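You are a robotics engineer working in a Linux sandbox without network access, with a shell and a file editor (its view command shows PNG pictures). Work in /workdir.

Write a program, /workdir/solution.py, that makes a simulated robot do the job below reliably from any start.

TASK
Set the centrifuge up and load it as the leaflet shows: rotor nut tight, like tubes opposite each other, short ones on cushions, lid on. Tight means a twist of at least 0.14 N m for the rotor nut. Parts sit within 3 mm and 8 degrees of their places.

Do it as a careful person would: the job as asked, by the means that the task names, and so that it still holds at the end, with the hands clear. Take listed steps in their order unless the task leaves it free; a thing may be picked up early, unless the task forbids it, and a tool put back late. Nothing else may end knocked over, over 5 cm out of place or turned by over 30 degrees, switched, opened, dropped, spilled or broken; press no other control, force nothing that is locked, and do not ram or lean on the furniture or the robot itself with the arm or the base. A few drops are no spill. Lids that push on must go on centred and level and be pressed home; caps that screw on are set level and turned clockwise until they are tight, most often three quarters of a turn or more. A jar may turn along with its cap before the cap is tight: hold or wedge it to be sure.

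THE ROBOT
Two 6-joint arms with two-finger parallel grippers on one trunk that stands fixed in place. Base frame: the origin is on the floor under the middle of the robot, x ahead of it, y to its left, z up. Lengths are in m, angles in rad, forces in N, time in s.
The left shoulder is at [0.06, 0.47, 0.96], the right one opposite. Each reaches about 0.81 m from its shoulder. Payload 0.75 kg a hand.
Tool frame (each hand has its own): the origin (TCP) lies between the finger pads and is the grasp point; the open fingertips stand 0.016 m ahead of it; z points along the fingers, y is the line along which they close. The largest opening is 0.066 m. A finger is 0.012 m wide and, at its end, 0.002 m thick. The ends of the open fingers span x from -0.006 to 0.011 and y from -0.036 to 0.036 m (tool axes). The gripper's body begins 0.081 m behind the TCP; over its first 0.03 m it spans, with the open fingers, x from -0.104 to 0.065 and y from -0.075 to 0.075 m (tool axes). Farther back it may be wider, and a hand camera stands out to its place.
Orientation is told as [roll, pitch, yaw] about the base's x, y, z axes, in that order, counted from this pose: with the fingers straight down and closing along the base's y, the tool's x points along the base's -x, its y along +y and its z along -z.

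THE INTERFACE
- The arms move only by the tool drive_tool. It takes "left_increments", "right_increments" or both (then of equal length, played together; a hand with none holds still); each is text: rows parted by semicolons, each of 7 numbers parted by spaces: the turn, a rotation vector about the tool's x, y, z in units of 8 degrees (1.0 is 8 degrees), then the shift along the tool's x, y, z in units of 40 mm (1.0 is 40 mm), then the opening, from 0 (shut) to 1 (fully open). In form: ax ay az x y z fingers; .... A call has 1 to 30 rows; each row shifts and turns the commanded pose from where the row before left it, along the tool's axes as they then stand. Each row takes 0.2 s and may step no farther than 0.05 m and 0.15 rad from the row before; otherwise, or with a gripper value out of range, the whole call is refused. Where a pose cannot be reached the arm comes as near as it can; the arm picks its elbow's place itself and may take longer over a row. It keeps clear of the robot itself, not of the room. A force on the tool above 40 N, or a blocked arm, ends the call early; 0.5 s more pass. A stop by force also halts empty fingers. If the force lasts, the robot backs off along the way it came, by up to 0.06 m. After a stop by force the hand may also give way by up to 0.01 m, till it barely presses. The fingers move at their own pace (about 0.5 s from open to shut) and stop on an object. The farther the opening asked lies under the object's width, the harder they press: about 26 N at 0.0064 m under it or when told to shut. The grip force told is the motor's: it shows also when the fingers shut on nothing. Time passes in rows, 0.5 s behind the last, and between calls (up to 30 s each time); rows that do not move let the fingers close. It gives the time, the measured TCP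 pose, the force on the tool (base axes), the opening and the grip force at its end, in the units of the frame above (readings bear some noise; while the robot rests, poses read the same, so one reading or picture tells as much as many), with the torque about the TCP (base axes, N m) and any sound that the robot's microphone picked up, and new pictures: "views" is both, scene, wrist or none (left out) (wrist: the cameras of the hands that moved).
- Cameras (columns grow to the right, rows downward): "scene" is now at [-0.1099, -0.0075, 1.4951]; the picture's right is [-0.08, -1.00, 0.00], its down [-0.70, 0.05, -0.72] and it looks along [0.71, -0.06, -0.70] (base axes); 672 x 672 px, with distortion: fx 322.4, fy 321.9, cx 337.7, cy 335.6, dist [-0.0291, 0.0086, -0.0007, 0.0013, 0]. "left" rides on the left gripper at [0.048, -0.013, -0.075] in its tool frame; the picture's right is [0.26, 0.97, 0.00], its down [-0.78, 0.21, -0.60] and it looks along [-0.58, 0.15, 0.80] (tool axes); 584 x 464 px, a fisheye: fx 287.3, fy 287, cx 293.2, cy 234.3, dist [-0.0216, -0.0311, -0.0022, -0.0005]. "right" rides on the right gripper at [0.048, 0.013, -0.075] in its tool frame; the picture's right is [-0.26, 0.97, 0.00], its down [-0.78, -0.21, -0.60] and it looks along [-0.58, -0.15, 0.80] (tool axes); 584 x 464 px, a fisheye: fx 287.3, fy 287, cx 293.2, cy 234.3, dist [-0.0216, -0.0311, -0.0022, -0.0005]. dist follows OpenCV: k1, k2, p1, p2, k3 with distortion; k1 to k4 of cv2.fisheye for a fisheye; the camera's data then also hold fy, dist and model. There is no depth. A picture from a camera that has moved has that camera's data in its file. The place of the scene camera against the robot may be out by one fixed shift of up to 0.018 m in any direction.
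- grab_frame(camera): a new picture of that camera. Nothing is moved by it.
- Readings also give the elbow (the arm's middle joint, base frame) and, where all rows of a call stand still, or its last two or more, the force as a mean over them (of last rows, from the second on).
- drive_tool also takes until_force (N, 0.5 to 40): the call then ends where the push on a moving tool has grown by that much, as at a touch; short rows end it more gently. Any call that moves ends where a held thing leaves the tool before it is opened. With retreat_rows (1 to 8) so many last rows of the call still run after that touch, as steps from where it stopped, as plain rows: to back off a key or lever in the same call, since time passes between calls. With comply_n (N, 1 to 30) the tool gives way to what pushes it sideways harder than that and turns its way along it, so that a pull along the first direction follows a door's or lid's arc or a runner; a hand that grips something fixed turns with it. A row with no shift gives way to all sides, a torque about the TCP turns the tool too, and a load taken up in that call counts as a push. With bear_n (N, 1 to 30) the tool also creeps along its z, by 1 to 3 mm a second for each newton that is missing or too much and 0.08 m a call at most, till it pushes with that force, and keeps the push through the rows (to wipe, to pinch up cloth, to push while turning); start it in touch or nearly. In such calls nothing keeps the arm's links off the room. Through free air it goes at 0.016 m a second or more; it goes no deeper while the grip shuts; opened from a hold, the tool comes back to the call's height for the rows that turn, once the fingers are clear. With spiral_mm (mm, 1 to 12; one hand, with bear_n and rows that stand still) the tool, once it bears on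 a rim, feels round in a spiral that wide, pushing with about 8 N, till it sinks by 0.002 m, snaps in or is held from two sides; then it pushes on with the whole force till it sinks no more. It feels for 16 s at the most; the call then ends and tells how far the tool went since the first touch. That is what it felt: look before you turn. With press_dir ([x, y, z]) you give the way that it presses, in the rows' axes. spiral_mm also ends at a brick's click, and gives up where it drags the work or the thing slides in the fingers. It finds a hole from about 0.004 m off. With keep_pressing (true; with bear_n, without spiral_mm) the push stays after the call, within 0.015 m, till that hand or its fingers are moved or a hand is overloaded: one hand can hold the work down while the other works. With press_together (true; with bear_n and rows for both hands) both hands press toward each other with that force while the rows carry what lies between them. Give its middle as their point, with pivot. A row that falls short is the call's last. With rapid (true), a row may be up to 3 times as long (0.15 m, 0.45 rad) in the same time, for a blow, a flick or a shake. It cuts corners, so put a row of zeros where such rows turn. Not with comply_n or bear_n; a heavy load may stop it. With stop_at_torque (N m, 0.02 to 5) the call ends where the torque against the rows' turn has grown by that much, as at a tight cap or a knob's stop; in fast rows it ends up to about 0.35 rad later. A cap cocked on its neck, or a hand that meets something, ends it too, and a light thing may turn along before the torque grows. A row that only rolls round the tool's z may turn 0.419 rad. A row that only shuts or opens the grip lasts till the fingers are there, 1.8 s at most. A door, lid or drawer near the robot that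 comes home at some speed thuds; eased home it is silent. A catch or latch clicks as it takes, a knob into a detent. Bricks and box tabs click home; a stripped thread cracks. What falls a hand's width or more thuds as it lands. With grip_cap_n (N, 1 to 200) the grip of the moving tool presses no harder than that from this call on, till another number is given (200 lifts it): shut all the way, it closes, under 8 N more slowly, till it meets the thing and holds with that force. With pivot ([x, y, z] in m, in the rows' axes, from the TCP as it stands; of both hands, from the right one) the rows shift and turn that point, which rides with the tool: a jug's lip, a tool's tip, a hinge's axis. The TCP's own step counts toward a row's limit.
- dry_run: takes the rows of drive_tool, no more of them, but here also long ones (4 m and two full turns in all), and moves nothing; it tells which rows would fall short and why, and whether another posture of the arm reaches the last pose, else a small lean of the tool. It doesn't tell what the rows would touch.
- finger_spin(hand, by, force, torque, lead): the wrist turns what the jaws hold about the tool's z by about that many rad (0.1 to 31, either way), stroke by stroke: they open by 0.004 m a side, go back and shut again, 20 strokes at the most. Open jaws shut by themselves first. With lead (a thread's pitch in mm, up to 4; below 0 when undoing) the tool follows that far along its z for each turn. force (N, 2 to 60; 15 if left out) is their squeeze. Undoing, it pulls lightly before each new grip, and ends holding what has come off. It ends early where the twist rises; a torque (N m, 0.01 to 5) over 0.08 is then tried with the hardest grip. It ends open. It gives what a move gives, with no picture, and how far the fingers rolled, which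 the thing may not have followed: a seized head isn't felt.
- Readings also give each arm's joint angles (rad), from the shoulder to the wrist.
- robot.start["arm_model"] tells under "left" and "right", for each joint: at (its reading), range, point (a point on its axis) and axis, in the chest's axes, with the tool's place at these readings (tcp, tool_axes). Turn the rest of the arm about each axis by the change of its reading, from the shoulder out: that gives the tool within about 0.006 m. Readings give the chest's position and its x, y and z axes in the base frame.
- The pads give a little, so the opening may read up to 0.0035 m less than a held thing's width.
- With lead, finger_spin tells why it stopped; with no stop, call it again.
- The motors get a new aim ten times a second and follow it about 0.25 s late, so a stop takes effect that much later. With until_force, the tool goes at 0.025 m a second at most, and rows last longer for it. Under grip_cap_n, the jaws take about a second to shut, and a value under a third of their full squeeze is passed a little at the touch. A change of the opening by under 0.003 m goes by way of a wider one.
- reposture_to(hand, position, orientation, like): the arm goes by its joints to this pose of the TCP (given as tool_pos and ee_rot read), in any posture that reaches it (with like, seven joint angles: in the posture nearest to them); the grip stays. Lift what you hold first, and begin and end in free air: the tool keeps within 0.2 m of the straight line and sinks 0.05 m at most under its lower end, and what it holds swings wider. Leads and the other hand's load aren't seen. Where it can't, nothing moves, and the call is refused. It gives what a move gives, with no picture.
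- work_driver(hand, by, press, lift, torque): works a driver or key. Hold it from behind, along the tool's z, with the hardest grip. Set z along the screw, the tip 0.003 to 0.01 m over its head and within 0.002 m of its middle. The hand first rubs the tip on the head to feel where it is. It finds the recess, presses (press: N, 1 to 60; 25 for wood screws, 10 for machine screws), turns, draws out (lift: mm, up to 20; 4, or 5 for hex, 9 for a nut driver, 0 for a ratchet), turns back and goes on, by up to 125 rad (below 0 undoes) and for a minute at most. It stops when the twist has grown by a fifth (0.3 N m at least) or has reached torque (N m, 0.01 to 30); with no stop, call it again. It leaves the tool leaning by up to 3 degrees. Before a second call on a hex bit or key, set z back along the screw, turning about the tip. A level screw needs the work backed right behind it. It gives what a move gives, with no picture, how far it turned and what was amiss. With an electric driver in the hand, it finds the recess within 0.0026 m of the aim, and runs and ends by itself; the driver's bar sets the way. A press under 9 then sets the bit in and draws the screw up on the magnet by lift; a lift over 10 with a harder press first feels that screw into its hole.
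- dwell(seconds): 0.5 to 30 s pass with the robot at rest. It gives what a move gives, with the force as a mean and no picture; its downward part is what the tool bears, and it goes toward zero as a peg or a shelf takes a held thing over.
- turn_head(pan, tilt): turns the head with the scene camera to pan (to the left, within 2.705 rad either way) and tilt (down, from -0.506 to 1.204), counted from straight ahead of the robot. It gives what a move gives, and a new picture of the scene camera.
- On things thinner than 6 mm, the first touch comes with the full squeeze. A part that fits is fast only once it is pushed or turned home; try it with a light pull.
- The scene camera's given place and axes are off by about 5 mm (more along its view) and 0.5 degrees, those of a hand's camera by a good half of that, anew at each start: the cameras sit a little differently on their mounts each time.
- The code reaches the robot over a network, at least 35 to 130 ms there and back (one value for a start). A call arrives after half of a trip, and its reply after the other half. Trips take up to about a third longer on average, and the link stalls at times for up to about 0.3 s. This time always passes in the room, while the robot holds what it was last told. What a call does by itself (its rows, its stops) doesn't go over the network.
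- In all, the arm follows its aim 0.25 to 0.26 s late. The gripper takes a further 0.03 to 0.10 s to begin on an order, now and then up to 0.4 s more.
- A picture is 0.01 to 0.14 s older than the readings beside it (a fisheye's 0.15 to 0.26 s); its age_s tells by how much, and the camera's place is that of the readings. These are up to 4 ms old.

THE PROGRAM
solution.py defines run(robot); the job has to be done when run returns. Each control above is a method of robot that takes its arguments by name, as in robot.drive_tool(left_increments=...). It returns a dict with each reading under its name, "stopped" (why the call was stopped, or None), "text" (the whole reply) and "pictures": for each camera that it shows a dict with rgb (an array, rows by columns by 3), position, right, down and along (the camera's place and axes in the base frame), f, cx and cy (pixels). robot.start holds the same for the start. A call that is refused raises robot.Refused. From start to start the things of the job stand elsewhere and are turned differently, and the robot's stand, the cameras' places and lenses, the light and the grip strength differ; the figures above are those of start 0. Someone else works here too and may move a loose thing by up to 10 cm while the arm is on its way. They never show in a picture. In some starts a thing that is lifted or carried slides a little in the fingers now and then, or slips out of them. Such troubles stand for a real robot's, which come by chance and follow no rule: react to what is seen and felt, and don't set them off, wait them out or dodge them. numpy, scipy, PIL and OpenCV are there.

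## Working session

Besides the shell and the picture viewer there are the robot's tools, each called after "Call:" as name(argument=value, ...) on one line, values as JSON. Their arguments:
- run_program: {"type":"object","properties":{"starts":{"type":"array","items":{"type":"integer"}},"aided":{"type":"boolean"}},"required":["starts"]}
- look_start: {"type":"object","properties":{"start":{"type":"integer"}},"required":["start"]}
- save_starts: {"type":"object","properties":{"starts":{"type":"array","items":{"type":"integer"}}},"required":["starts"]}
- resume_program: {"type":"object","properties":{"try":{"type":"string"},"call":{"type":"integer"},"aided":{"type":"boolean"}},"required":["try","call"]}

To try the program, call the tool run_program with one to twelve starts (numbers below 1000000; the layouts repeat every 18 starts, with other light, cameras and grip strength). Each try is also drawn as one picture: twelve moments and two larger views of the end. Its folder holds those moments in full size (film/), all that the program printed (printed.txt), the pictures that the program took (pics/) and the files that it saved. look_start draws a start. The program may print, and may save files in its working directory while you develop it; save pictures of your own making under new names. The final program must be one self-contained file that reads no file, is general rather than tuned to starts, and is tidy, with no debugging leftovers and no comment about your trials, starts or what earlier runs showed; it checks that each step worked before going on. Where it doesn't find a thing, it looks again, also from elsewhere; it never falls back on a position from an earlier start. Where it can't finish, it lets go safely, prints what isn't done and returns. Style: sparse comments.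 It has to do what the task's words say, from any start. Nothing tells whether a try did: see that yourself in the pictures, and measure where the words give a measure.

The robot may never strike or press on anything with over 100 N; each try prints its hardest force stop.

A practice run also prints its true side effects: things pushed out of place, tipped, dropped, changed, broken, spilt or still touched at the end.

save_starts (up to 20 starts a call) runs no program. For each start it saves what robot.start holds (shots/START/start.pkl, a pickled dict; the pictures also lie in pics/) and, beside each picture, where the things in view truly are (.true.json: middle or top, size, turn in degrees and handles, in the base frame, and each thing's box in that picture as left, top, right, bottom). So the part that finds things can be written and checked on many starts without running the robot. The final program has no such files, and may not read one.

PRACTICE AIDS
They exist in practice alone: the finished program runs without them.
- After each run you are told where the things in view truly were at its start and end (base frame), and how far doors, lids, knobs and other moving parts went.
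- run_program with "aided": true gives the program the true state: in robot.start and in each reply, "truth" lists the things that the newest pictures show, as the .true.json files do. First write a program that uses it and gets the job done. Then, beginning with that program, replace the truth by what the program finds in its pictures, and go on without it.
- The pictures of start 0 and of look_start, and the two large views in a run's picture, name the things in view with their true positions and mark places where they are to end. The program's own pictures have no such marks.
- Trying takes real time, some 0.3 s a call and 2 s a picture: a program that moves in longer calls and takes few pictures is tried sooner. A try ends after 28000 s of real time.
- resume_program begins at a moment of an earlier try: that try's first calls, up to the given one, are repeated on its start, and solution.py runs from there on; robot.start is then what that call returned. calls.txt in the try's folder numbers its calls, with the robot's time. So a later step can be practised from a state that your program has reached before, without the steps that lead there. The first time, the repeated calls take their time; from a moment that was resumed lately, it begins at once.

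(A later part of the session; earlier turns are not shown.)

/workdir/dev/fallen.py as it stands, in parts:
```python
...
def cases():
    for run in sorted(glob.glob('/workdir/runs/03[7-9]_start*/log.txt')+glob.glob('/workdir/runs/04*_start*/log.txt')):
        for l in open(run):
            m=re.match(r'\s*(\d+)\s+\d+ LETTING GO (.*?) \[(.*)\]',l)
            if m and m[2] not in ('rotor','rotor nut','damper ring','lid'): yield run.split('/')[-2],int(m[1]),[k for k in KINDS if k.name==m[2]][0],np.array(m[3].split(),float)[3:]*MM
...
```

```bash
cd /workdir && grep -n "room \[" runs/03[678]_*/log.txt | cut -c1-200 | awk -F: '{print $1, $3, $4, $5, $6, $7, $8, $9,$10,$11}' | sed 's#runs/##; s#/log.txt##' | cut -c1-220; grep -n "relocate" runs/038_*/log.txt | cut -c1-140; grep -n "def shut_in" -B22 -A10 src/p6_plan.py
```

```text
036_start107 141  336 room ['slee', 'roto'] 67 0,0 86.2 -20,0 35.5 -38,0 24.3 -55,0 17.0 -> [-55.   0.   0.]    
036_start207  59  183 room ['damp', 'roto'] 58 0,0 112.9 -20,0 75.9 -38,0 26.3 -55,0 11.9 -> [-55.   0.   0.]    
036_start74 445 1026 room ['slee'] 87 0,0 37.5 -20,0 24.9 -38,0 21.6 -55,0 12.8 -20,28 22.9 -> [-55.   0.   0.]   
036_start77 437 1033 room ['slee'] 75 0,0 29.5 -20,0 11.2 -> [-20.   0.   0.]      
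036_start79 495 1177 room ['slee'] 67 0,0 14.7 -20,0 11.0 -> [-20.   0.   0.]      
036_start83 1309 3219 room ['gree'] 94 0,0 36.5 -20,0 22.2 -38,0 14.7 -55,0 12.8 -20,28 22.7 -> [-55.   0.   0.]   
036_start85 472 1087 room ['slee'] 88 0,0 40.3 -20,0 32.4 -38,0 15.1 -55,0 12.8 -20,28 35.7 -> [-55.   0.   0.]   
037_start72  58  200 room [] 414 0,0 0.0 -> [0. 0. 0.]       
037_start72 817 2178 room ['yell'] 413 0,0 53.8 -100,0 34.7 -20,28 36.4 -38,28 37.1 -55,28 37.8 -70,28 34.9 -85,28 35.2 -100,28 35.9 -> [-100.    0.    0.]
037_start72 918 2607 room [] 302 0,0 0.0 -> [0. 0. 0.]       
037_start72 918 2608 room [] 302 0,0 0.0 -> [0. 0. 0.]       
037_start72 918 2610 room [] 302 0,0 0.0 -> [0. 0. 0.]       
037_start72 918 2612 room [] 302 0,0 0.0 -> [0. 0. 0.]       
037_start72 918 2613 room [] 302 0,0 0.0 -> [0. 0. 0.]       
037_start72 918 2615 room [] 302 0,0 0.0 -> [0. 0. 0.]       
037_start72 918 2616 room [] 302 0,0 0.0 -> [0. 0. 0.]       
037_start72 918 2618 room [] 302 0,0 0.0 -> [0. 0. 0.]       
037_start72 918 2620 room [] 302 0,0 0.0 -> [0. 0. 0.]       
037_start72 918 2621 room [] 302 0,0 0.0 -> [0. 0. 0.]       
037_start72 918 2623 room [] 302 0,0 0.0 -> [0. 0. 0.]       
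037_start72 918 2624 room [] 302 0,0 0.0 -> [0. 0. 0.]       
037_start73  59  202 room ['slee', 'damp'] 78 0,0 44.4 -20,0 21.7 -38,0 19.8 -55,0 19.8 -70,0 20.6 -78,0 22.0 -20,28 23.3 -38,28 22.2 -55,28
037_start73  90  276 room ['slee', 'damp'] 43 0,0 20.0 -20,0 18.1 -38,0 19.0 -43,0 20.3 -> [-20.   0.   0.]    
037_start73 179  455 room ['damp'] 47 0,0 13.1 -20,0 14.1 -38,0 15.0 -47,0 16.4 -> [0. 0. 0.]    
037_start73 612 1565 room [] 47 0,0 0.0 -> [0. 0. 0.]       
037_start73 640 1662 room [] 47 0,0 0.0 -> [0. 0. 0.]       
037_start73 1016 2667 room [] 47 0,0 0.0 -> [0. 0. 0.]       
037_start75  58  209 room ['damp'] 86 0,0 8.9 -20,0 9.9 -38,0 10.8 -55,0 11.6 -70,0 12.4 -20,-28 11.6 -38,-28 12.2 -55,-28 12.9 -70,-28
037_start75  58  212 room ['damp'] 86 0,0 8.9 -20,0 9.9 -38,0 10.8 -55,0 11.6 -70,0 12.4 -20,-28 11.6 -38,-28 12.2 -55,-28 12.9 -70,-28
037_start75 123  342 room [] 86 0,0 0.0 -> [0. 0. 0.]       
037_start75 539 1499 room ['slee'] 86 0,0 inf -20,0 inf -38,0 inf -55,0 inf -70,0 inf -85,0 inf -86,0 inf -20,-28 inf -38,-28
037_start75 545 1515 room ['slee'] 86 0,0 inf -20,0 inf -38,0 inf -55,0 inf -70,0 inf -85,0 inf -86,0 inf -20,-28 inf -38,-28
037_start75 549 1526 room ['slee'] 86 0,0 inf -20,0 inf -38,0 inf -55,0 inf -70,0 inf -85,0 inf -86,0 inf -20,-28 inf -38,-28
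037_start75 596 1649 room ['slee'] 86 0,0 inf -20,0 inf -38,0 inf -55,0 inf -70,0 inf -85,0 inf -86,0 inf -20,-28 inf -38,-28
037_start75 602 1666 room ['slee'] 86 0,0 inf -20,0 inf -38,0 inf -55,0 inf -70,0 inf -85,0 inf -86,0 inf -20,-28 inf -38,-28
037_start75 606 1676 room ['slee'] 86 0,0 inf -20,0 inf -38,0 inf -55,0 inf -70,0 inf -85,0 inf -86,0 inf -20,-28 inf -38,-28
037_start75 652 1793 room ['slee'] 86 0,0 inf -20,0 inf -38,0 inf -55,0 inf -70,0 inf -85,0 inf -86,0 inf -20,-28 inf -38,-28
037_start75 656 1802 room ['slee'] 86 0,0 inf -20,0 inf -38,0 inf -55,0 inf -70,0 inf -85,0 inf -86,0 inf -20,-28 inf -38,-28
037_start75 660 1813 room ['slee'] 86 0,0 inf -20,0 inf -38,0 inf -55,0 inf -70,0 inf -85,0 inf -86,0 inf -20,-28 inf -38,-28
037_start75 706 1927 room ['slee'] 86 0,0 inf -20,0 inf -38,0 inf -55,0 inf -70,0 inf -85,0 inf -86,0 inf -20,-28 inf -38,-28
037_start75 710 1937 room ['slee'] 86 0,0 inf -20,0 inf -38,0 inf -55,0 inf -70,0 inf -85,0 inf -86,0 inf -20,-28 inf -38,-28
037_start75 714 1946 room ['slee'] 86 0,0 inf -20,0 inf -38,0 inf -55,0 inf -70,0 inf -85,0 inf -86,0 inf -20,-28 inf -38,-28
037_start75 760 2063 room ['slee'] 86 0,0 inf -20,0 inf -38,0 inf -55,0 inf -70,0 inf -85,0 inf -86,0 inf -20,-28 inf -38,-28
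037_start75 764 2074 room ['slee'] 86 0,0 inf -20,0 inf -38,0 inf -55,0 inf -70,0 inf -85,0 inf -86,0 inf -20,-28 inf -38,-28
037_start75 770 2090 room ['slee'] 86 0,0 inf -20,0 inf -38,0 inf -55,0 inf -70,0 inf -85,0 inf -86,0 inf -20,-28 inf -38,-28
037_start75 816 2206 room ['slee'] 86 0,0 inf -20,0 inf -38,0 inf -55,0 inf -70,0 inf -85,0 inf -86,0 inf -20,-28 inf -38,-28
037_start75 822 2223 room ['slee'] 86 0,0 inf -20,0 inf -38,0 inf -55,0 inf -70,0 inf -85,0 inf -86,0 inf -20,-28 inf -38,-28
037_start76  59  181 room [] 65 0,0 0.0 -> [0. 0. 0.]       
037_start78  58  188 room [] 51 0,0 0.0 -> [0. 0. 0.]       
037_start78 850 2118 room [] 51 0,0 0.0 -> [0. 0. 0.]       
037_start80  57  198 room [] 77 0,0 0.0 -> [0. 0. 0.]       
037_start82  56  177 room [] 69 0,0 0.0 -> [0. 0. 0.]       
037_start82 688 1714 room [] 69 0,0 0.0 -> [0. 0. 0.]       
037_start82 757 1873 room [] 69 0,0 0.0 -> [0. 0. 0.]       
037_start82 763 1892 room [] 69 0,0 0.0 -> [0. 0. 0.]       
037_start82 774 1921 room [] 69 0,0 0.0 -> [0. 0. 0.]       
037_start82 821 2021 room [] 69 0,0 0.0 -> [0. 0. 0.]       
037_start82 823 2028 room [] 69 0,0 0.0 -> [0. 0. 0.]       
037_start82 825 2031 room [] 69 0,0 0.0 -> [0. 0. 0.]       
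037_start82 876 2150 room [] 69 0,0 0.0 -> [0. 0. 0.]       
037_start82 892 2206 room [] 69 0,0 0.0 -> [0. 0. 0.]       
037_start82 894 2209 room [] 69 0,0 0.0 -> [0. 0. 0.]       
037_start82 940 2310 room [] 69 0,0 0.0 -> [0. 0. 0.]       
037_start84  58  209 room ['slee', 'cush'] 69 0,0 45.2 -20,0 17.6 -38,0 18.5 -55,0 19.3 -69,0 20.9 -20,28 25.1 -38,28 20.0 -55,28 20.7 -69,28
037_start84 539 1446 room ['cush'] 52 0,0 12.7 -20,0 19.7 -38,0 20.6 -> [0. 0. 0.]     
037_start86  57  200 room [] 72 0,0 0.0 -> [0. 0. 0.]       
037_start86 747 1988 room ['gree'] 72 0,0 17.7 -20,0 16.3 -38,0 12.0 -> [-38.   0.   0.]     
037_start86 865 2499 room [] 69 0,0 0.0 -> [0. 0. 0.]       
037_start86 901 2596 room [] 69 0,0 0.0 -> [0. 0. 0.]       
037_start87  58  206 room ['damp'] 88 0,0 73.9 -20,0 77.9 -38,0 64.1 -55,0 41.8 -70,0 25.9 -85,0 9.9 -88,0 9.7 -> [-88.15   0.     0.  ] 
037_start87 624 1564 room [] 65 0,0 0.0 -> [0. 0. 0.]       
037_start87 628 1579 room [] 65 0,0 0.0 -> [0. 0. 0.]       
037_start87 632 1592 room [] 65 0,0 0.0 -> [0. 0. 0.]       
037_start87 678 1718 room [] 65 0,0 0.0 -> [0. 0. 0.]       
037_start87 682 1732 room [] 65 0,0 0.0 -> [0. 0. 0.]       
037_start87 686 1745 room [] 65 0,0 0.0 -> [0. 0. 0.]       
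037_start87 732 1866 room [] 65 0,0 0.0 -> [0. 0. 0.]       
037_start87 736 1880 room [] 65 0,0 0.0 -> [0. 0. 0.]       
037_start87 740 1892 room [] 65 0,0 0.0 -> [0. 0. 0.]       
037_start87 786 2013 room [] 65 0,0 0.0 -> [0. 0. 0.]       
037_start87 790 2027 room [] 65 0,0 0.0 -> [0. 0. 0.]       
037_start87 794 2040 room [] 65 0,0 0.0 -> [0. 0. 0.]       
037_start87 812 2091 room [] 65 0,0 0.0 -> [0. 0. 0.]       
037_start87 818 2108 room [] 65 0,0 0.0 -> [0. 0. 0.]       
037_start87 864 2223 room [] 65 0,0 0.0 -> [0. 0. 0.]       
037_start87 868 2238 room [] 65 0,0 0.0 -> [0. 0. 0.]       
037_start87 872 2250 room [] 65 0,0 0.0 -> [0. 0. 0.]       
037_start87 890 2306 room [] 65 0,0 0.0 -> [0. 0. 0.]       
037_start87 897 2332 room [] 65 0,0 0.0 -> [0. 0. 0.]       
038_start114  59  285 room ['damp'] 51 0,0 7.2 -20,0 8.2 -38,0 9.1 -20,28 9.9 -> [0. 0. 0.]    
038_start115  58  265 room ['slee'] 67 0,0 15.7 -20,0 5.0 -> [-20.   0.   0.]      
038_start115 745 2782 room ['gree'] 50 0,0 105.0 -20,0 87.2 -38,0 39.1 -50,0 20.1 -20,28 64.0 -38,28 37.3 -50,28 20.5 -> [-50.5   0.    0. ] 
038_start117  59  289 room ['damp', 'roto'] 53 0,0 104.5 -20,0 76.6 -38,0 31.0 -53,0 21.1 -> [-52.8   0.    0. ]    
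038_start117 673 2521 room [] 14 0,0 0.0 -> [0. 0. 0.]       
038_start119  60  292 room ['gree'] 94 0,0 37.5 -20,0 16.6 -38,0 9.8 -55,0 6.8 -> [-55.   0.   0.]    
038_start121  58  277 room ['slee'] 88 0,0 51.4 -20,0 42.9 -38,0 10.4 -55,0 6.8 -20,28 45.5 -> [-55.   0.   0.]   
038_start121 778 3007 room [] 54 0,0 0.0 -> [0. 0. 0.]       
038_start121 814 3142 room [] 54 0,0 0.0 -> [0. 0. 0.]       
038_start124  57  274 room ['damp', 'gree'] 68 0,0 150.5 -20,0 102.3 -38,0 70.8 -55,0 33.1 -68,0 19.1 -20,-28 48.0 -38,-28 33.1 -55,-28 14.3 -68,-28
038_start72  58  270 room [] 64 0,0 0.0 -> [0. 0. 0.]       
038_start72 758 2920 room [] 63 0,0 0.0 -> [0. 0. 0.]       
038_start73  59  291 room ['slee', 'damp'] 75 0,0 44.1 -20,0 21.0 -38,0 19.3 -55,0 19.5 -70,0 21.2 -75,0 21.5 -20,28 22.6 -38,28 21.7 -55,28
038_start73  92  406 room ['slee', 'damp'] 39 0,0 18.9 -20,0 17.7 -38,0 19.6 -39,0 19.7 -> [-20.   0.   0.]    
038_start73 201  784 room ['damp'] 41 0,0 12.7 -20,0 13.7 -38,0 15.6 -41,0 15.8 -> [0. 0. 0.]    
038_start75  58  267 room ['damp'] 81 0,0 9.6 -20,0 10.6 -38,0 11.5 -55,0 12.4 -70,0 13.1 -81,0 14.7 -20,-28 12.4 -38,-28 13.0 -55,-28
038_start75  58  270 room ['damp'] 81 0,0 9.6 -20,0 10.6 -38,0 11.5 -55,0 12.4 -70,0 13.1 -81,0 14.7 -20,-28 12.4 -38,-28 13.0 -55,-28
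038_start75 122  478 room [] 81 0,0 0.0 -> [0. 0. 0.]       
038_start75 808 3191 room ['gree'] 79 0,0 16.6 -20,0 15.4 -38,0 15.9 -55,0 12.8 -20,28 12.7 -> [-20.  28.   0.]   
038_start75 863 3403 room ['gree'] 79 0,0 15.4 -20,0 13.2 -38,0 13.9 -55,0 12.8 -20,28 12.7 -> [-20.  28.   0.]   
038_start82  56  258 room [] 68 0,0 0.0 -> [0. 0. 0.]       
038_start82 769 2941 room [] 68 0,0 0.0 -> [0. 0. 0.]       
038_start84  58  274 room ['slee', 'cush'] 69 0,0 43.2 -20,0 16.5 -38,0 17.4 -55,0 18.2 -69,0 19.9 -20,28 23.5 -38,28 18.8 -55,28 19.6 -69,28
038_start84 553 2236 room ['cush'] 52 0,0 11.6 -20,0 18.6 -> [0. 0. 0.]      
038_start84 765 2960 room ['yell'] 52 0,0 6.5 -> [0. 0. 0.]       
038_start84 819 3132 room [] 52 0,0 0.0 -> [0. 0. 0.]       
038_start87  58  272 room ['damp'] 89 0,0 73.5 -20,0 78.1 -38,0 62.6 -55,0 43.3 -70,0 25.1 -85,0 10.0 -89,0 9.4 -> [-88.52   0.     0.  ] 
038_start87 945 3375 room [] 47 0,0 0.0 -> [0. 0. 0.]       
runs/038_start115/log.txt:52: 85  353 relocate 1.0 [  0.1  -0.1  -0.7 -15.8  -1.7  -0.1]
runs/038_start115/log.txt:811:784 3070 relocate 1.0 [  1.7  -1.4   1.4 -60.5  -1.1   1.4]
runs/038_start117/log.txt:60: 94  382 relocate 1.0 [  0.2  -0.2   0.8 -53.8   4.6   0.3]
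runs/038_start117/log.txt:129:177  656 relocate 1.0 [ 0.4 -0.3 -0.8 11.  -1.9  0.4]
runs/038_start117/log.txt:156:213  758 relocate 1.0 [ 0.3 -0.2 -0.   4.1 -0.8  0.3]
runs/038_start119/log.txt:60: 95  400 relocate 0.99 [  0.   -0.    1.3 -50.1   0.2  -1. ]
runs/038_start119/log.txt:110:156  589 relocate 1.0 [ 0.2 -0.  -0.3 13.5  1.  -0.4]
runs/038_start121/log.txt:60: 93  378 relocate 1.0 [  0.3  -0.    1.1 -51.2   1.7  -0.4]
runs/038_start121/log.txt:107:153  570 relocate 1.0 [-0.  -0.2  0.8 16.3 -2.2 -0.2]
runs/038_start124/log.txt:64: 96  385 relocate 1.0 [  0.2  -0.2   0.  -54.3 -24.9  -0.7]
runs/038_start124/log.txt:147:195  726 relocate 1.0 [ 0.3 -0.2  0.9 22.2 13.4 -0.5]
runs/038_start72/log.txt:86:114  484 relocate 1.0 [ 0.1  0.3  0.1  0.1  1.  -0.7]
runs/038_start73/log.txt:58: 92  404 relocate 0.99 [  0.2  -0.    0.9 -35.5   3.6  -0.6]
runs/038_start73/log.txt:80:120  510 relocate 1.0 [  0.4  -0.1   0.  -18.4  -0.   -0.5]
runs/038_start73/log.txt:147:201  782 relocate 1.0 [ 0.3 -0.2  1.1 20.1 -3.  -0.9]
runs/038_start84/log.txt:52: 85  365 relocate 1.0 [  0.3  -0.2   0.4 -16.5   0.8   0.1]
runs/038_start87/log.txt:68:101  388 relocate 1.0 [  0.4  -0.2   1.9 -77.    5.4   0.9]
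runs/038_start87/log.txt:89:131  486 relocate 1.0 [  0.4  -0.1   0.4 -10.4  -1.4  -0.4]
runs/038_start87/log.txt:147:201  689 relocate 1.0 [ 0.3 -0.1  0.2 45.8 -3.6 -0.3]
runs/038_start87/log.txt:170:233  777 relocate 1.0 [ 0.2 -0.1  0.1  0.2  0.1 -0.2]
runs/038_start87/log.txt:187:259  828 relocate 1.0 [ 0.2 -0.1  0.   0.1 -0.1 -0.1]
runs/038_start87/log.txt:212:293  931 relocate 1.0 [ 0.3  0.  -0.1 -0.1  0.1 -0.1]
244-        if min(options, key=first)[0] > EASY + 3:
245-            cost, *rest = self.clearing(arms, parts[i])
246-            options.append((cost + 5, *rest))
247-            if parts[i].lying():
248-                cost, *rest = self.turning(arms, parts[i])
249-                options.append((cost + 9, *rest))
250-        note('options', parts[i].kind.name, pos(parts[i].T).round(3), [(round(o[0], 1), o[1] and o[1].side[0], o[2].kind.name, o[3] and pos(o[3].pose()).round(3).tolist()) for o in options])  #D
251-        return options
252-
253-    def choose(self, options):
254-        cost, arm, part, place = min(options, key=first)
255-        if cost > HOPELESS:
256-            self.bench.forget(options[0][2])
257-            raise Trouble('no hand can get at the %s' % options[0][2].kind.name)
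258-        return arm, part, place
259-
260-    def access(self, arms, part, shift):
261-        """What it costs to take a part, with the centrifuge shifted and nothing else in the way."""
262-        bench, worse = copy.copy(self.bench), Part(part.kind, move(2 * MM, 0, -MM) @ part.T)
263-        bench.machine, bench.parts = Part(None, move(shift) @ bench.machine.T), []
264-        return max(EASY - 1, min((Planner(bench).pick_costs(arm, worse) + awkward(part.kind)).min() for arm in arms))
265-
266:    def shut_in(self, arms, part, shift):
267-        """Whether the centrifuge, after a shift, has a part behind it that is hard to take."""
268-        x, y, _ = part.middle() - pos(self.bench.machine.T) - shift
269-        return x > 0.05 and abs(y) < 0.25 and not self.bench.aboard(part) and self.access(arms, part, shift) > EASY + 1
270-
271-    def room_needed(self, arms):
272-        """The shift of the centrifuge that lets a hand get at the parts behind it."""
273-        bench, M, stay = self.bench, self.bench.machine.T, np.zeros(3)
274-        parts = [p for p in bench.parts if self.shut_in(arms, p, stay)]
275-        others = np.array([p.middle() for p in bench.parts if not bench.aboard(p)])
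276-        rims = np.vstack([carry(tray, tray_outline(UP)[:, :3]) for tray in bench.trays])
```

View /workdir/runs/038_start115/film.png

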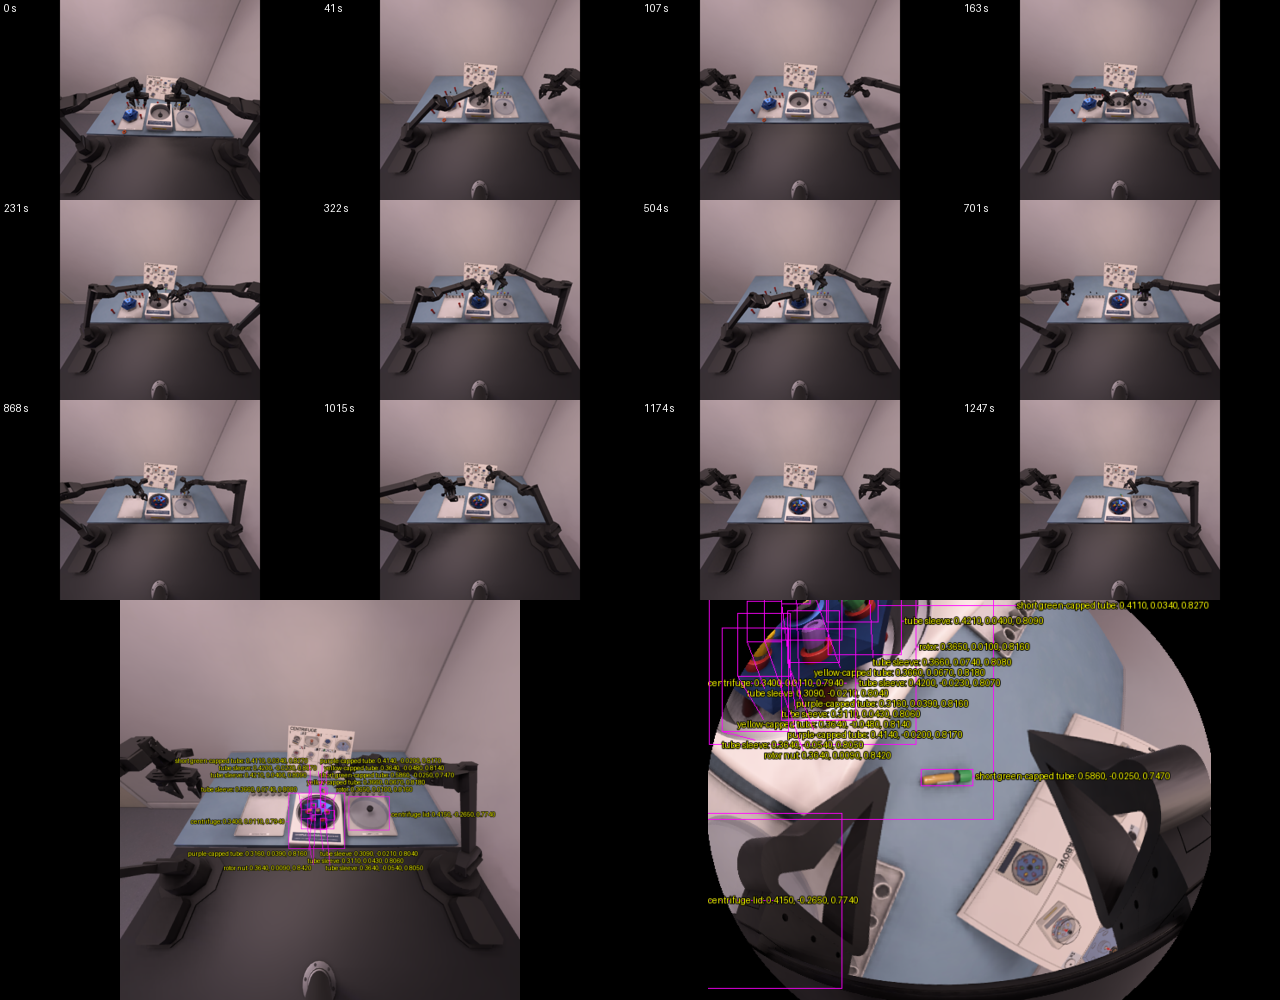

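```bash
cd /workdir && for r in 036_start74 036_start77 036_start79 036_start83 036_start85 037_start86 036_start107 036_start207; do echo $r; grep -E "room \[|relocate" runs/$r/log.txt | sed 's/[-0-9]*,[-0-9]*:[0-9.inf]* //g' | cut -c1-140; done; sed -n 120,252p src/p6_plan.py; grep -n "def clear_away" -A28 src/p8_job.py; cat dev/fallen2.py; ls runs/038_start115/snap
```

```text
036_start74
445 1026 room ['slee'] 87 -> [-55.   0.   0.]
481 1165 relocate 0.95 [  0.    0.5   3.1 -58.3   3.5  -0.6]
533 1330 relocate 1.0 [ 0.   0.5 -1.8 49.9 -9.4 -0. ]
036_start77
437 1033 room ['slee'] 75 -> [-20.   0.   0.]
467 1151 relocate 1.0 [  0.4   0.1  -0.5 -26.1   3.2  -0.1]
036_start79
495 1177 room ['slee'] 67 -> [-20.   0.   0.]
524 1298 relocate 1.0 [  0.2   0.    1.4 -25.    3.3  -0.5]
036_start83
1309 3219 room ['gree'] 94 -> [-55.   0.   0.]
1347 3426 relocate 1.0 [ -0.4  -0.2   1.9 -63.    4.5  -1.1]
1401 3675 relocate 0.99 [ 0.3 -0.1 -1.  56.8 -5.7 -0.5]
036_start85
472 1087 room ['slee'] 88 -> [-55.   0.   0.]
503 1188 relocate 0.22 [ -0.1  -0.    0.  -54.6  -1.7  -9. ]
505 1192 relocate 0.98 [ 0.1  0.1 -0.1 -3.7 -0.2 -0.9]
544 1337 relocate 1.0 [ -0.1  -0.1   2.9 -50.2   8.1  -0.1]
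598 1495 relocate 1.0 [-0.3 -0.2 -0.1 48.4 -8.  -0.1]
037_start86
 57  200 room [] 72 -> [0. 0. 0.]
747 1988 room ['gree'] 72 -> [-38.   0.   0.]
780 2165 relocate 1.0 [  0.4   0.    1.  -43.1   8.5   0.3]
835 2424 relocate 1.0 [-0.2  0.1  1.3 38.7 -6.4  0.8]
865 2499 room [] 69 -> [0. 0. 0.]
901 2596 room [] 69 -> [0. 0. 0.]
036_start107
141  336 room ['slee', 'roto'] 67 -> [-55.   0.   0.]
175  418 relocate 1.0 [  0.    0.3   0.7 -58.3  -4.   -0.6]
251  587 relocate 1.0 [ 0.2  0.3  0.1 48.5  2.2 -0.8]
036_start207
 59  183 room ['damp', 'roto'] 58 -> [-55.   0.   0.]
 92  250 relocate 0.99 [  0.2  -0.    0.9 -57.3   4.3  -0.4]
173  407 relocate 1.0 [ 0.2 -0.  -1.  11.8 -2.  -0.6]
214  472 relocate 1.0 [ 0.2 -0.   0.8  5.2 -0.6 -0.8]
        for failed in self.failed:
            extra += 3 * np.exp(-(norm(pos(T @ arm.mount) - pos(failed @ arm.mount)) / 0.04) ** 2)
        if part.kind is ROTOR:
            extra[:, abs(wrap(TURNS + 90 * DEG, 60 * DEG)) > DEG] = np.inf
        return self.cost(arm, [T], part.kind.opening, [part, *without], extra)

    def hold_costs(self, arm, seat, holds, without):
        stages = [seat.pose(height) @ holds for height in (max(seat.release, 0), seat.rims[0] + 0.02)]
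        upturned = np.where(axis(stages[0])[..., 2] < -0.2, 0, np.inf)
        return self.cost(arm, stages, 2 * seat.kind.grip_radius + seat.gape, without, upturned, 10)

    def put_costs(self, arm, seat, without):
        """What each grip will cost at a seat, where the part may be turned about its axis."""
        if isinstance(seat, Bed):
            return awkward(seat.kind) * 0.1
        period = 4 if seat.kind is ROTOR else 1
        cost = self.hold_costs(arm, seat, grips(seat.kind), without).reshape(len(TILTS), -1, period).min(1)
        return np.tile(cost, len(TURNS) // period) + awkward(seat.kind)

    def grip(self, arm, part, seat, inertia=0.05):
        """The cost and the tool pose of the best grip that takes a part to a seat."""
        T = self.grasps(part, seat.lower_grip)
        cost = self.pick_costs(arm, part, lower=seat.lower_grip) + self.put_costs(arm, seat, [part])
        best = np.unravel_index(np.argmin(cost + inertia * abs(arm.joints(T) - arm.q).sum(-1)), cost.shape)
        return cost[best], T[best]

    def spin(self, arm, seat):
        """The cost and the turn about its axis with which the held part is best put in its seat."""
        spins = rz(TURNS[::4] if seat.kind is ROTOR else TURNS)
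        cost = self.hold_costs(arm, seat, spins @ inv(arm.hold), [arm.held])
        best = np.argmin(cost + 0.05 * abs(arm.joints(seat.pose() @ spins @ inv(arm.hold)) - arm.q).sum(-1))
        return cost[best], spins[best]

    def stopovers(self, part, deck=True):
        """Free places on the table, on the trays and on the corners of the centrifuge."""
        bench, M = self.bench, self.bench.machine.T
        width = 0.52 if part.kind.radius < 0.02 else 0.6
        P = pos(grid(0, 0, 0, bench.front() + np.arange(0.01, 0.37, 0.02), M[1, 3] + steps(width, 0.02), 0))
        P = P[(abs(P[:, 1] - M[1, 3]) > np.where(P[:, 0] > M[0, 3], 0.25, 0.17)) & (norm(P - part.middle() * [1, 1, 0]) > 0.13)]
        P = P[~self.barred(P)]
        P[:, 2] = bench.floor(P)
        points = []
        for side in (P[:, 1] > M[1, 3], P[:, 1] < M[1, 3]):
            room = (bench.gap(P + 0.008 * UP, [part], part.kind.radius + 0.06) - 0.03 * norm(P - [0.42, M[1, 3], TABLE])) * side
            for _ in range(6):
                if room.max() > part.kind.radius:
                    points.append(P[room.argmax()])
                    room[norm(P - points[-1]) < 0.08] = 0
        if deck and part.kind.radius < 0.02:
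            corners = carry(M, [[x, y, DECK] for x in (-0.094, 0.094) for y in (-0.094, 0.094)])
            points += list(corners[bench.gap(corners + 0.022 * UP, [part]) > 0.02])
        return [Stopover(part.kind, point) for point in points]

    def relay(self, arms, part, onward=None, deck=True):
        """The cost, arm, part and place of the best move to somewhere from which a part is handier."""
        picks, options = {arm: self.pick_costs(arm, part) for arm in arms}, [(np.inf, None, part, None)]
        for place in self.stopovers(part, deck):
            there = Part(part.kind, place.pose())
            for arm in (a for a in arms if picks[a].min() < min(options, key=first)[0]):
                now = (picks[arm] + self.put_costs(arm, place, [part])).min()
                if now < min(options, key=first)[0]:
                    later = min((self.pick_costs(a, there, [part]) + (onward[a] if onward else awkward(part.kind))).min() for a in arms)
                    options.append((max(now, later) + 0.2 * min(now, later), arm, part, place))
        return min(options, key=first)

    def clearing(self, arms, part):
        """The best move of a neighbour that is in the way of taking a part."""
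        near = [p for p in self.bench.parts if not p.seated and p is not part and norm(p.middle() - part.middle()) < 0.16]
        tables = {arm: self.pick_costs(arm, part, near) + awkward(part.kind) + 0.02 * np.minimum(self.pick_costs(arm, part), 99) for arm in arms}
        arm = min(arms, key=lambda a: tables[a].min())
        T = self.grasps(part).reshape(-1, 4, 4)[tables[arm].argmin()]
        hand = carry(T, hand_points(arm.side, part.kind.opening))
        _, blocker = min([(p.kind.gap(carry(inv(p.T), hand)).min(), p) for p in near] + [(0.01, None)], key=first)
        if blocker is None:
            return np.inf, None, part, None
        cost, *rest = self.relay(arms, blocker, deck=False)
        return max(cost, tables[arm].min()), *rest

    def turning(self, arms, part):
        """The best move that takes a fallen part from above and lays it down handier."""
        cost, arm, lower = min((((self.pick_costs(arm, part, lower=lower) + 0.1 * awkward(part.kind)).min() + 5 * lower, arm, lower)
                                for arm in arms for lower in np.arange(0, part.kind.grip_height - 0.008, 0.022)), key=first)
        points = [pos(place.pose()) for place in self.stopovers(part, False)]
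        if not points:
            return np.inf, None, part, None
        room = self.bench.gap(np.array(points) + 0.008 * UP, [part], 0.07)
        return cost, arm, part, Bed(part.kind, points[np.argmin(0.1 * norm(points - SHOULDER[arm.side]) - room)], lower)

    def face(self, arms, cushion):
        """Either end of a fallen cushion may count as its top."""
        ends = [cushion.T, cushion.T @ move(0, 0, CUSHION.length) @ rx(np.pi)]
        costs = [min((self.pick_costs(arm, Part(CUSHION, T), [cushion]) + awkward(CUSHION))[abs(TILTS) < 1.1].min() for arm in arms) for T in ends]
        cushion.T = ends[np.argmin(costs)]

    def tables(self, arms, seats):
        """The loose parts for some seats, the cost by part, seat and arm, and the cost of each grip at the seats."""
        parts = [p for p in self.bench.parts if not p.seated and any(p.kind is seat.kind for seat in seats)]
        for cushion in (p for p in parts if p.kind is CUSHION and p.lying()):
            self.face(arms, cushion)
        picks = {(arm, part): self.pick_costs(arm, part) for arm in arms for part in parts}
        puts = {(arm, seat): self.put_costs(arm, seat, parts) for arm in arms for seat in seats}
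        return parts, np.array([[[(picks[arm, part] + puts[arm, seat]).min() if part.kind is seat.kind else np.inf
                                  for arm in arms] for seat in seats] for part in parts]), puts

    def easiest_pair(self, arms, seats):
        """Which two opposite seats are filled most easily."""
        _, costs, puts = self.tables(arms, seats)
        relayed = np.array([min(puts[arm, seat].min() for arm in arms) for seat in seats]) + 3
        costs = np.minimum(costs.min(2), relayed) ** 2
        note('pairs', costs ** 0.5)  #D
        return int(np.argmin(np.minimum(costs[0, :3] + costs[-1, 3:], costs[-1, :3] + costs[0, 3:])))

    def next_moves(self, arms, seats):
        """The cost, arm, part and place of the easiest move that fills one of some seats, and of detours to it."""
        parts, costs, puts = self.tables(arms, seats)
        match = [[part.kind is not seat.kind for seat in seats] for part in parts]
        pairs = zip(*linear_sum_assignment(np.minimum(costs.min(2), 15) + 100 * np.array(match)))
        i, j = min(((i, j) for i, j in pairs if not match[i][j]), key=lambda pair: costs[pair].min())
        if parts[i].tray is not None:
            return [(np.inf, None, parts[i], seats[j])]
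        options = [(costs[i, j].min(), arms[costs[i, j].argmin()], parts[i], seats[j])]
        if options[0][0] > EASY:
            cost, *rest = self.relay(arms, parts[i], {arm: puts[arm, seats[j]] for arm in arms})
            options.append((cost + 3, *rest))
        if min(options, key=first)[0] > EASY + 3:
            cost, *rest = self.clearing(arms, parts[i])
            options.append((cost + 5, *rest))
            if parts[i].lying():
                cost, *rest = self.turning(arms, parts[i])
                options.append((cost + 9, *rest))
        note('options', parts[i].kind.name, pos(parts[i].T).round(3), [(round(o[0], 1), o[1] and o[1].side[0], o[2].kind.name, o[3] and pos(o[3].pose()).round(3).tolist()) for o in options])  #D
        return options

312:    def clear_away(self, in_the_way, deck=False):
313-        """Moves the parts that meet a test to handier places, and first what hinders that."""
314-        def left():
315-            for kind in kinds:
316-                self.hunt(kind)
317-            return [part for part in self.bench.parts if not part.seated and in_the_way(part)]
318-
319-        def step():
320-            options = [self.planner.relay(self.arms, part, deck=deck) for part in left()]
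321-            if min(options, key=first)[0] > EASY + 3:
322-                options += [(cost + 3, *rest) for cost, *rest in (self.planner.clearing(self.arms, part) for part in left())]
323-            note('options', 'clear', [(round(o[0], 1), o[1] and o[1].side[0], o[2].kind.name, o[3] and pos(o[3].pose()).round(3).tolist()) for o in options])  #D
324-            self.bring(*self.planner.choose(options))
325-
326-        kinds = [part.kind for part in self.bench.parts if not part.seated and in_the_way(part)]
327-        self.persist(step, lambda: not left(), 3 * len(kinds) + 4)
# offline: planner walk for each dropped part, from the pose found
__name__='x'; exec(open('/workdir/dev/fallen.py').read())
class Stop(BaseException): pass
def desc(p): a=axis(p.T); return '%s y%.0f p%.0f'%((p.middle()*1e3).round(),np.degrees(np.arctan2(a[1],a[0])),np.degrees(np.arcsin(np.clip(a[2],-1,1))))
def walk(job,p,seats):
    b=job.bench; out=[]
    for a in job.arms: a.q=job.home(a); a.held=None; a.fix=np.eye(4)
    for _ in range(5):
        opts=job.planner.next_moves(job.arms,seats); c,a,q,seat=min(opts,key=first)
        if c>HOPELESS: out.append('HOPELESS %s'%[round(float(o[0]),1) for o in opts]); break
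        c2,T=job.planner.grip(a,q,seat); a.hold=inv(T)@q.T; tilt=np.degrees(np.arctan2(-axis(a.hold)[0],-axis(a.hold)[2]))
        out.append('%s %s %s%.1f/%.0f e%.2f'%(type(seat).__name__,q.kind.name[:3],a.side[0],c,tilt,a.joints(T)[2])+(' low%.0f'%(seat.lower_grip*1e3))*isinstance(seat,Bed))
        if isinstance(seat,Bed):
            a.held=q; a.opening=0.016; got=[]
            job.travel=lambda *x:0; a.glide=lambda *x,**k:0
            def settle(T,*x): got.append(T); raise Stop
            a.settle=settle
            try: job.lay_down(a,pos(seat.pose()))
            except Stop: pass
            q.T=got[0]@a.hold; a.held=None; out.append('-> %s e%.2f'%(desc(q),a.joints(got[0])[2]))
            d=unit(axis(q.T)*[1,1,0]); m=carry(q.T,[0,0,q.kind.length/2]); m[2]=b.floor(m)+q.kind.radius; q.T=along(m,d)@move(0,0,-q.kind.length/2)
        else:
            q.T=seat.pose()
            if not isinstance(seat,Stopover): break
    return out
def seats_for(job,kind):
    b=job.bench; rotor=b.all(ROTOR,True)[0]
    if kind is SLEEVE:
        S=[Seat(SLEEVE, rotor, hole, (0.058,), 0.008, 0.03, 0.058) for hole in rz(np.arange(6) * 60 * DEG) @ MOUTH @ move(0, 0, -0.058)]
    else: S=[Seat(k, sleeve, move(0, 0, 0.085 - k.length), (k.length - 0.019,), 0.008, k.length - 0.044, k.length - 0.019) for k, sleeve in zip(TUBES * 2, job.sleeves) if k is kind]
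    return [s for s in S if not any(norm(s.offset(x))<0.012 for x in b.all(kind,True))][-1:]
if len(sys.argv)>1 and sys.argv[1]=='rand':
    rng=np.random.default_rng(int(sys.argv[2])); C=[c for c in cases() if c[2] is not CUSHION]
    for _ in range(int(sys.argv[3])):
        run,n,kind,at=C[rng.integers(len(C))]; job=setup(run,n,kind,at); b=job.bench; b.parts=[q for q in b.parts if q.seated or q.kind is LID]
        while True:
            m=at+[*rng.normal(0,0.06,2),0]; m[2]=b.floor(m)+kind.radius; a=rng.uniform(0,7); p=Part(kind,along(m,[np.cos(a),np.sin(a),0])@move(0,0,-kind.length/2))
            if b.gap(carry(p.T,np.linspace([0,0,0.004],[0,0,kind.length-0.004],9))).min()>kind.radius*0.8 and m[2]<0.76: break
        b.parts.append(p); print(run[-7:],kind.name[:3],desc(p),end=' '); print(walk(job,p,seats_for(job,kind)),flush=True)
    sys.exit()
for run,n,kind,at in cases():
    if kind is CUSHION or sys.argv[1:] and not any(o in '%s:%d'%(run,n) for o in sys.argv[1:]): continue
    job=setup(run,n,kind,at); b=job.bench; vs=views_of(job,n+3,n+40,4); before=list(b.parts)
    for k in range(2,len(vs)+1):
        if b.lacks(kind): b.find(vs[:k],kind,0.5)
    new=[p for p in b.parts if p not in before]
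    if not new: continue
    p=new[0]; b.parts=[q for q in b.parts if q.seated or q is p or q.kind is LID]
    print(run[-7:],n,kind.name,desc(p),end=' '); print(walk(job,p,seats_for(job,kind)),flush=True)
0058.pkl
0085.pkl
0140.pkl
0175.pkl
0211.pkl
0323.pkl
0354.pkl
0385.pkl
0416.pkl
0447.pkl
0479.pkl
0509.pkl
0545.pkl
0572.pkl
0603.pkl
0634.pkl
0665.pkl
0694.pkl
0725.pkl
```

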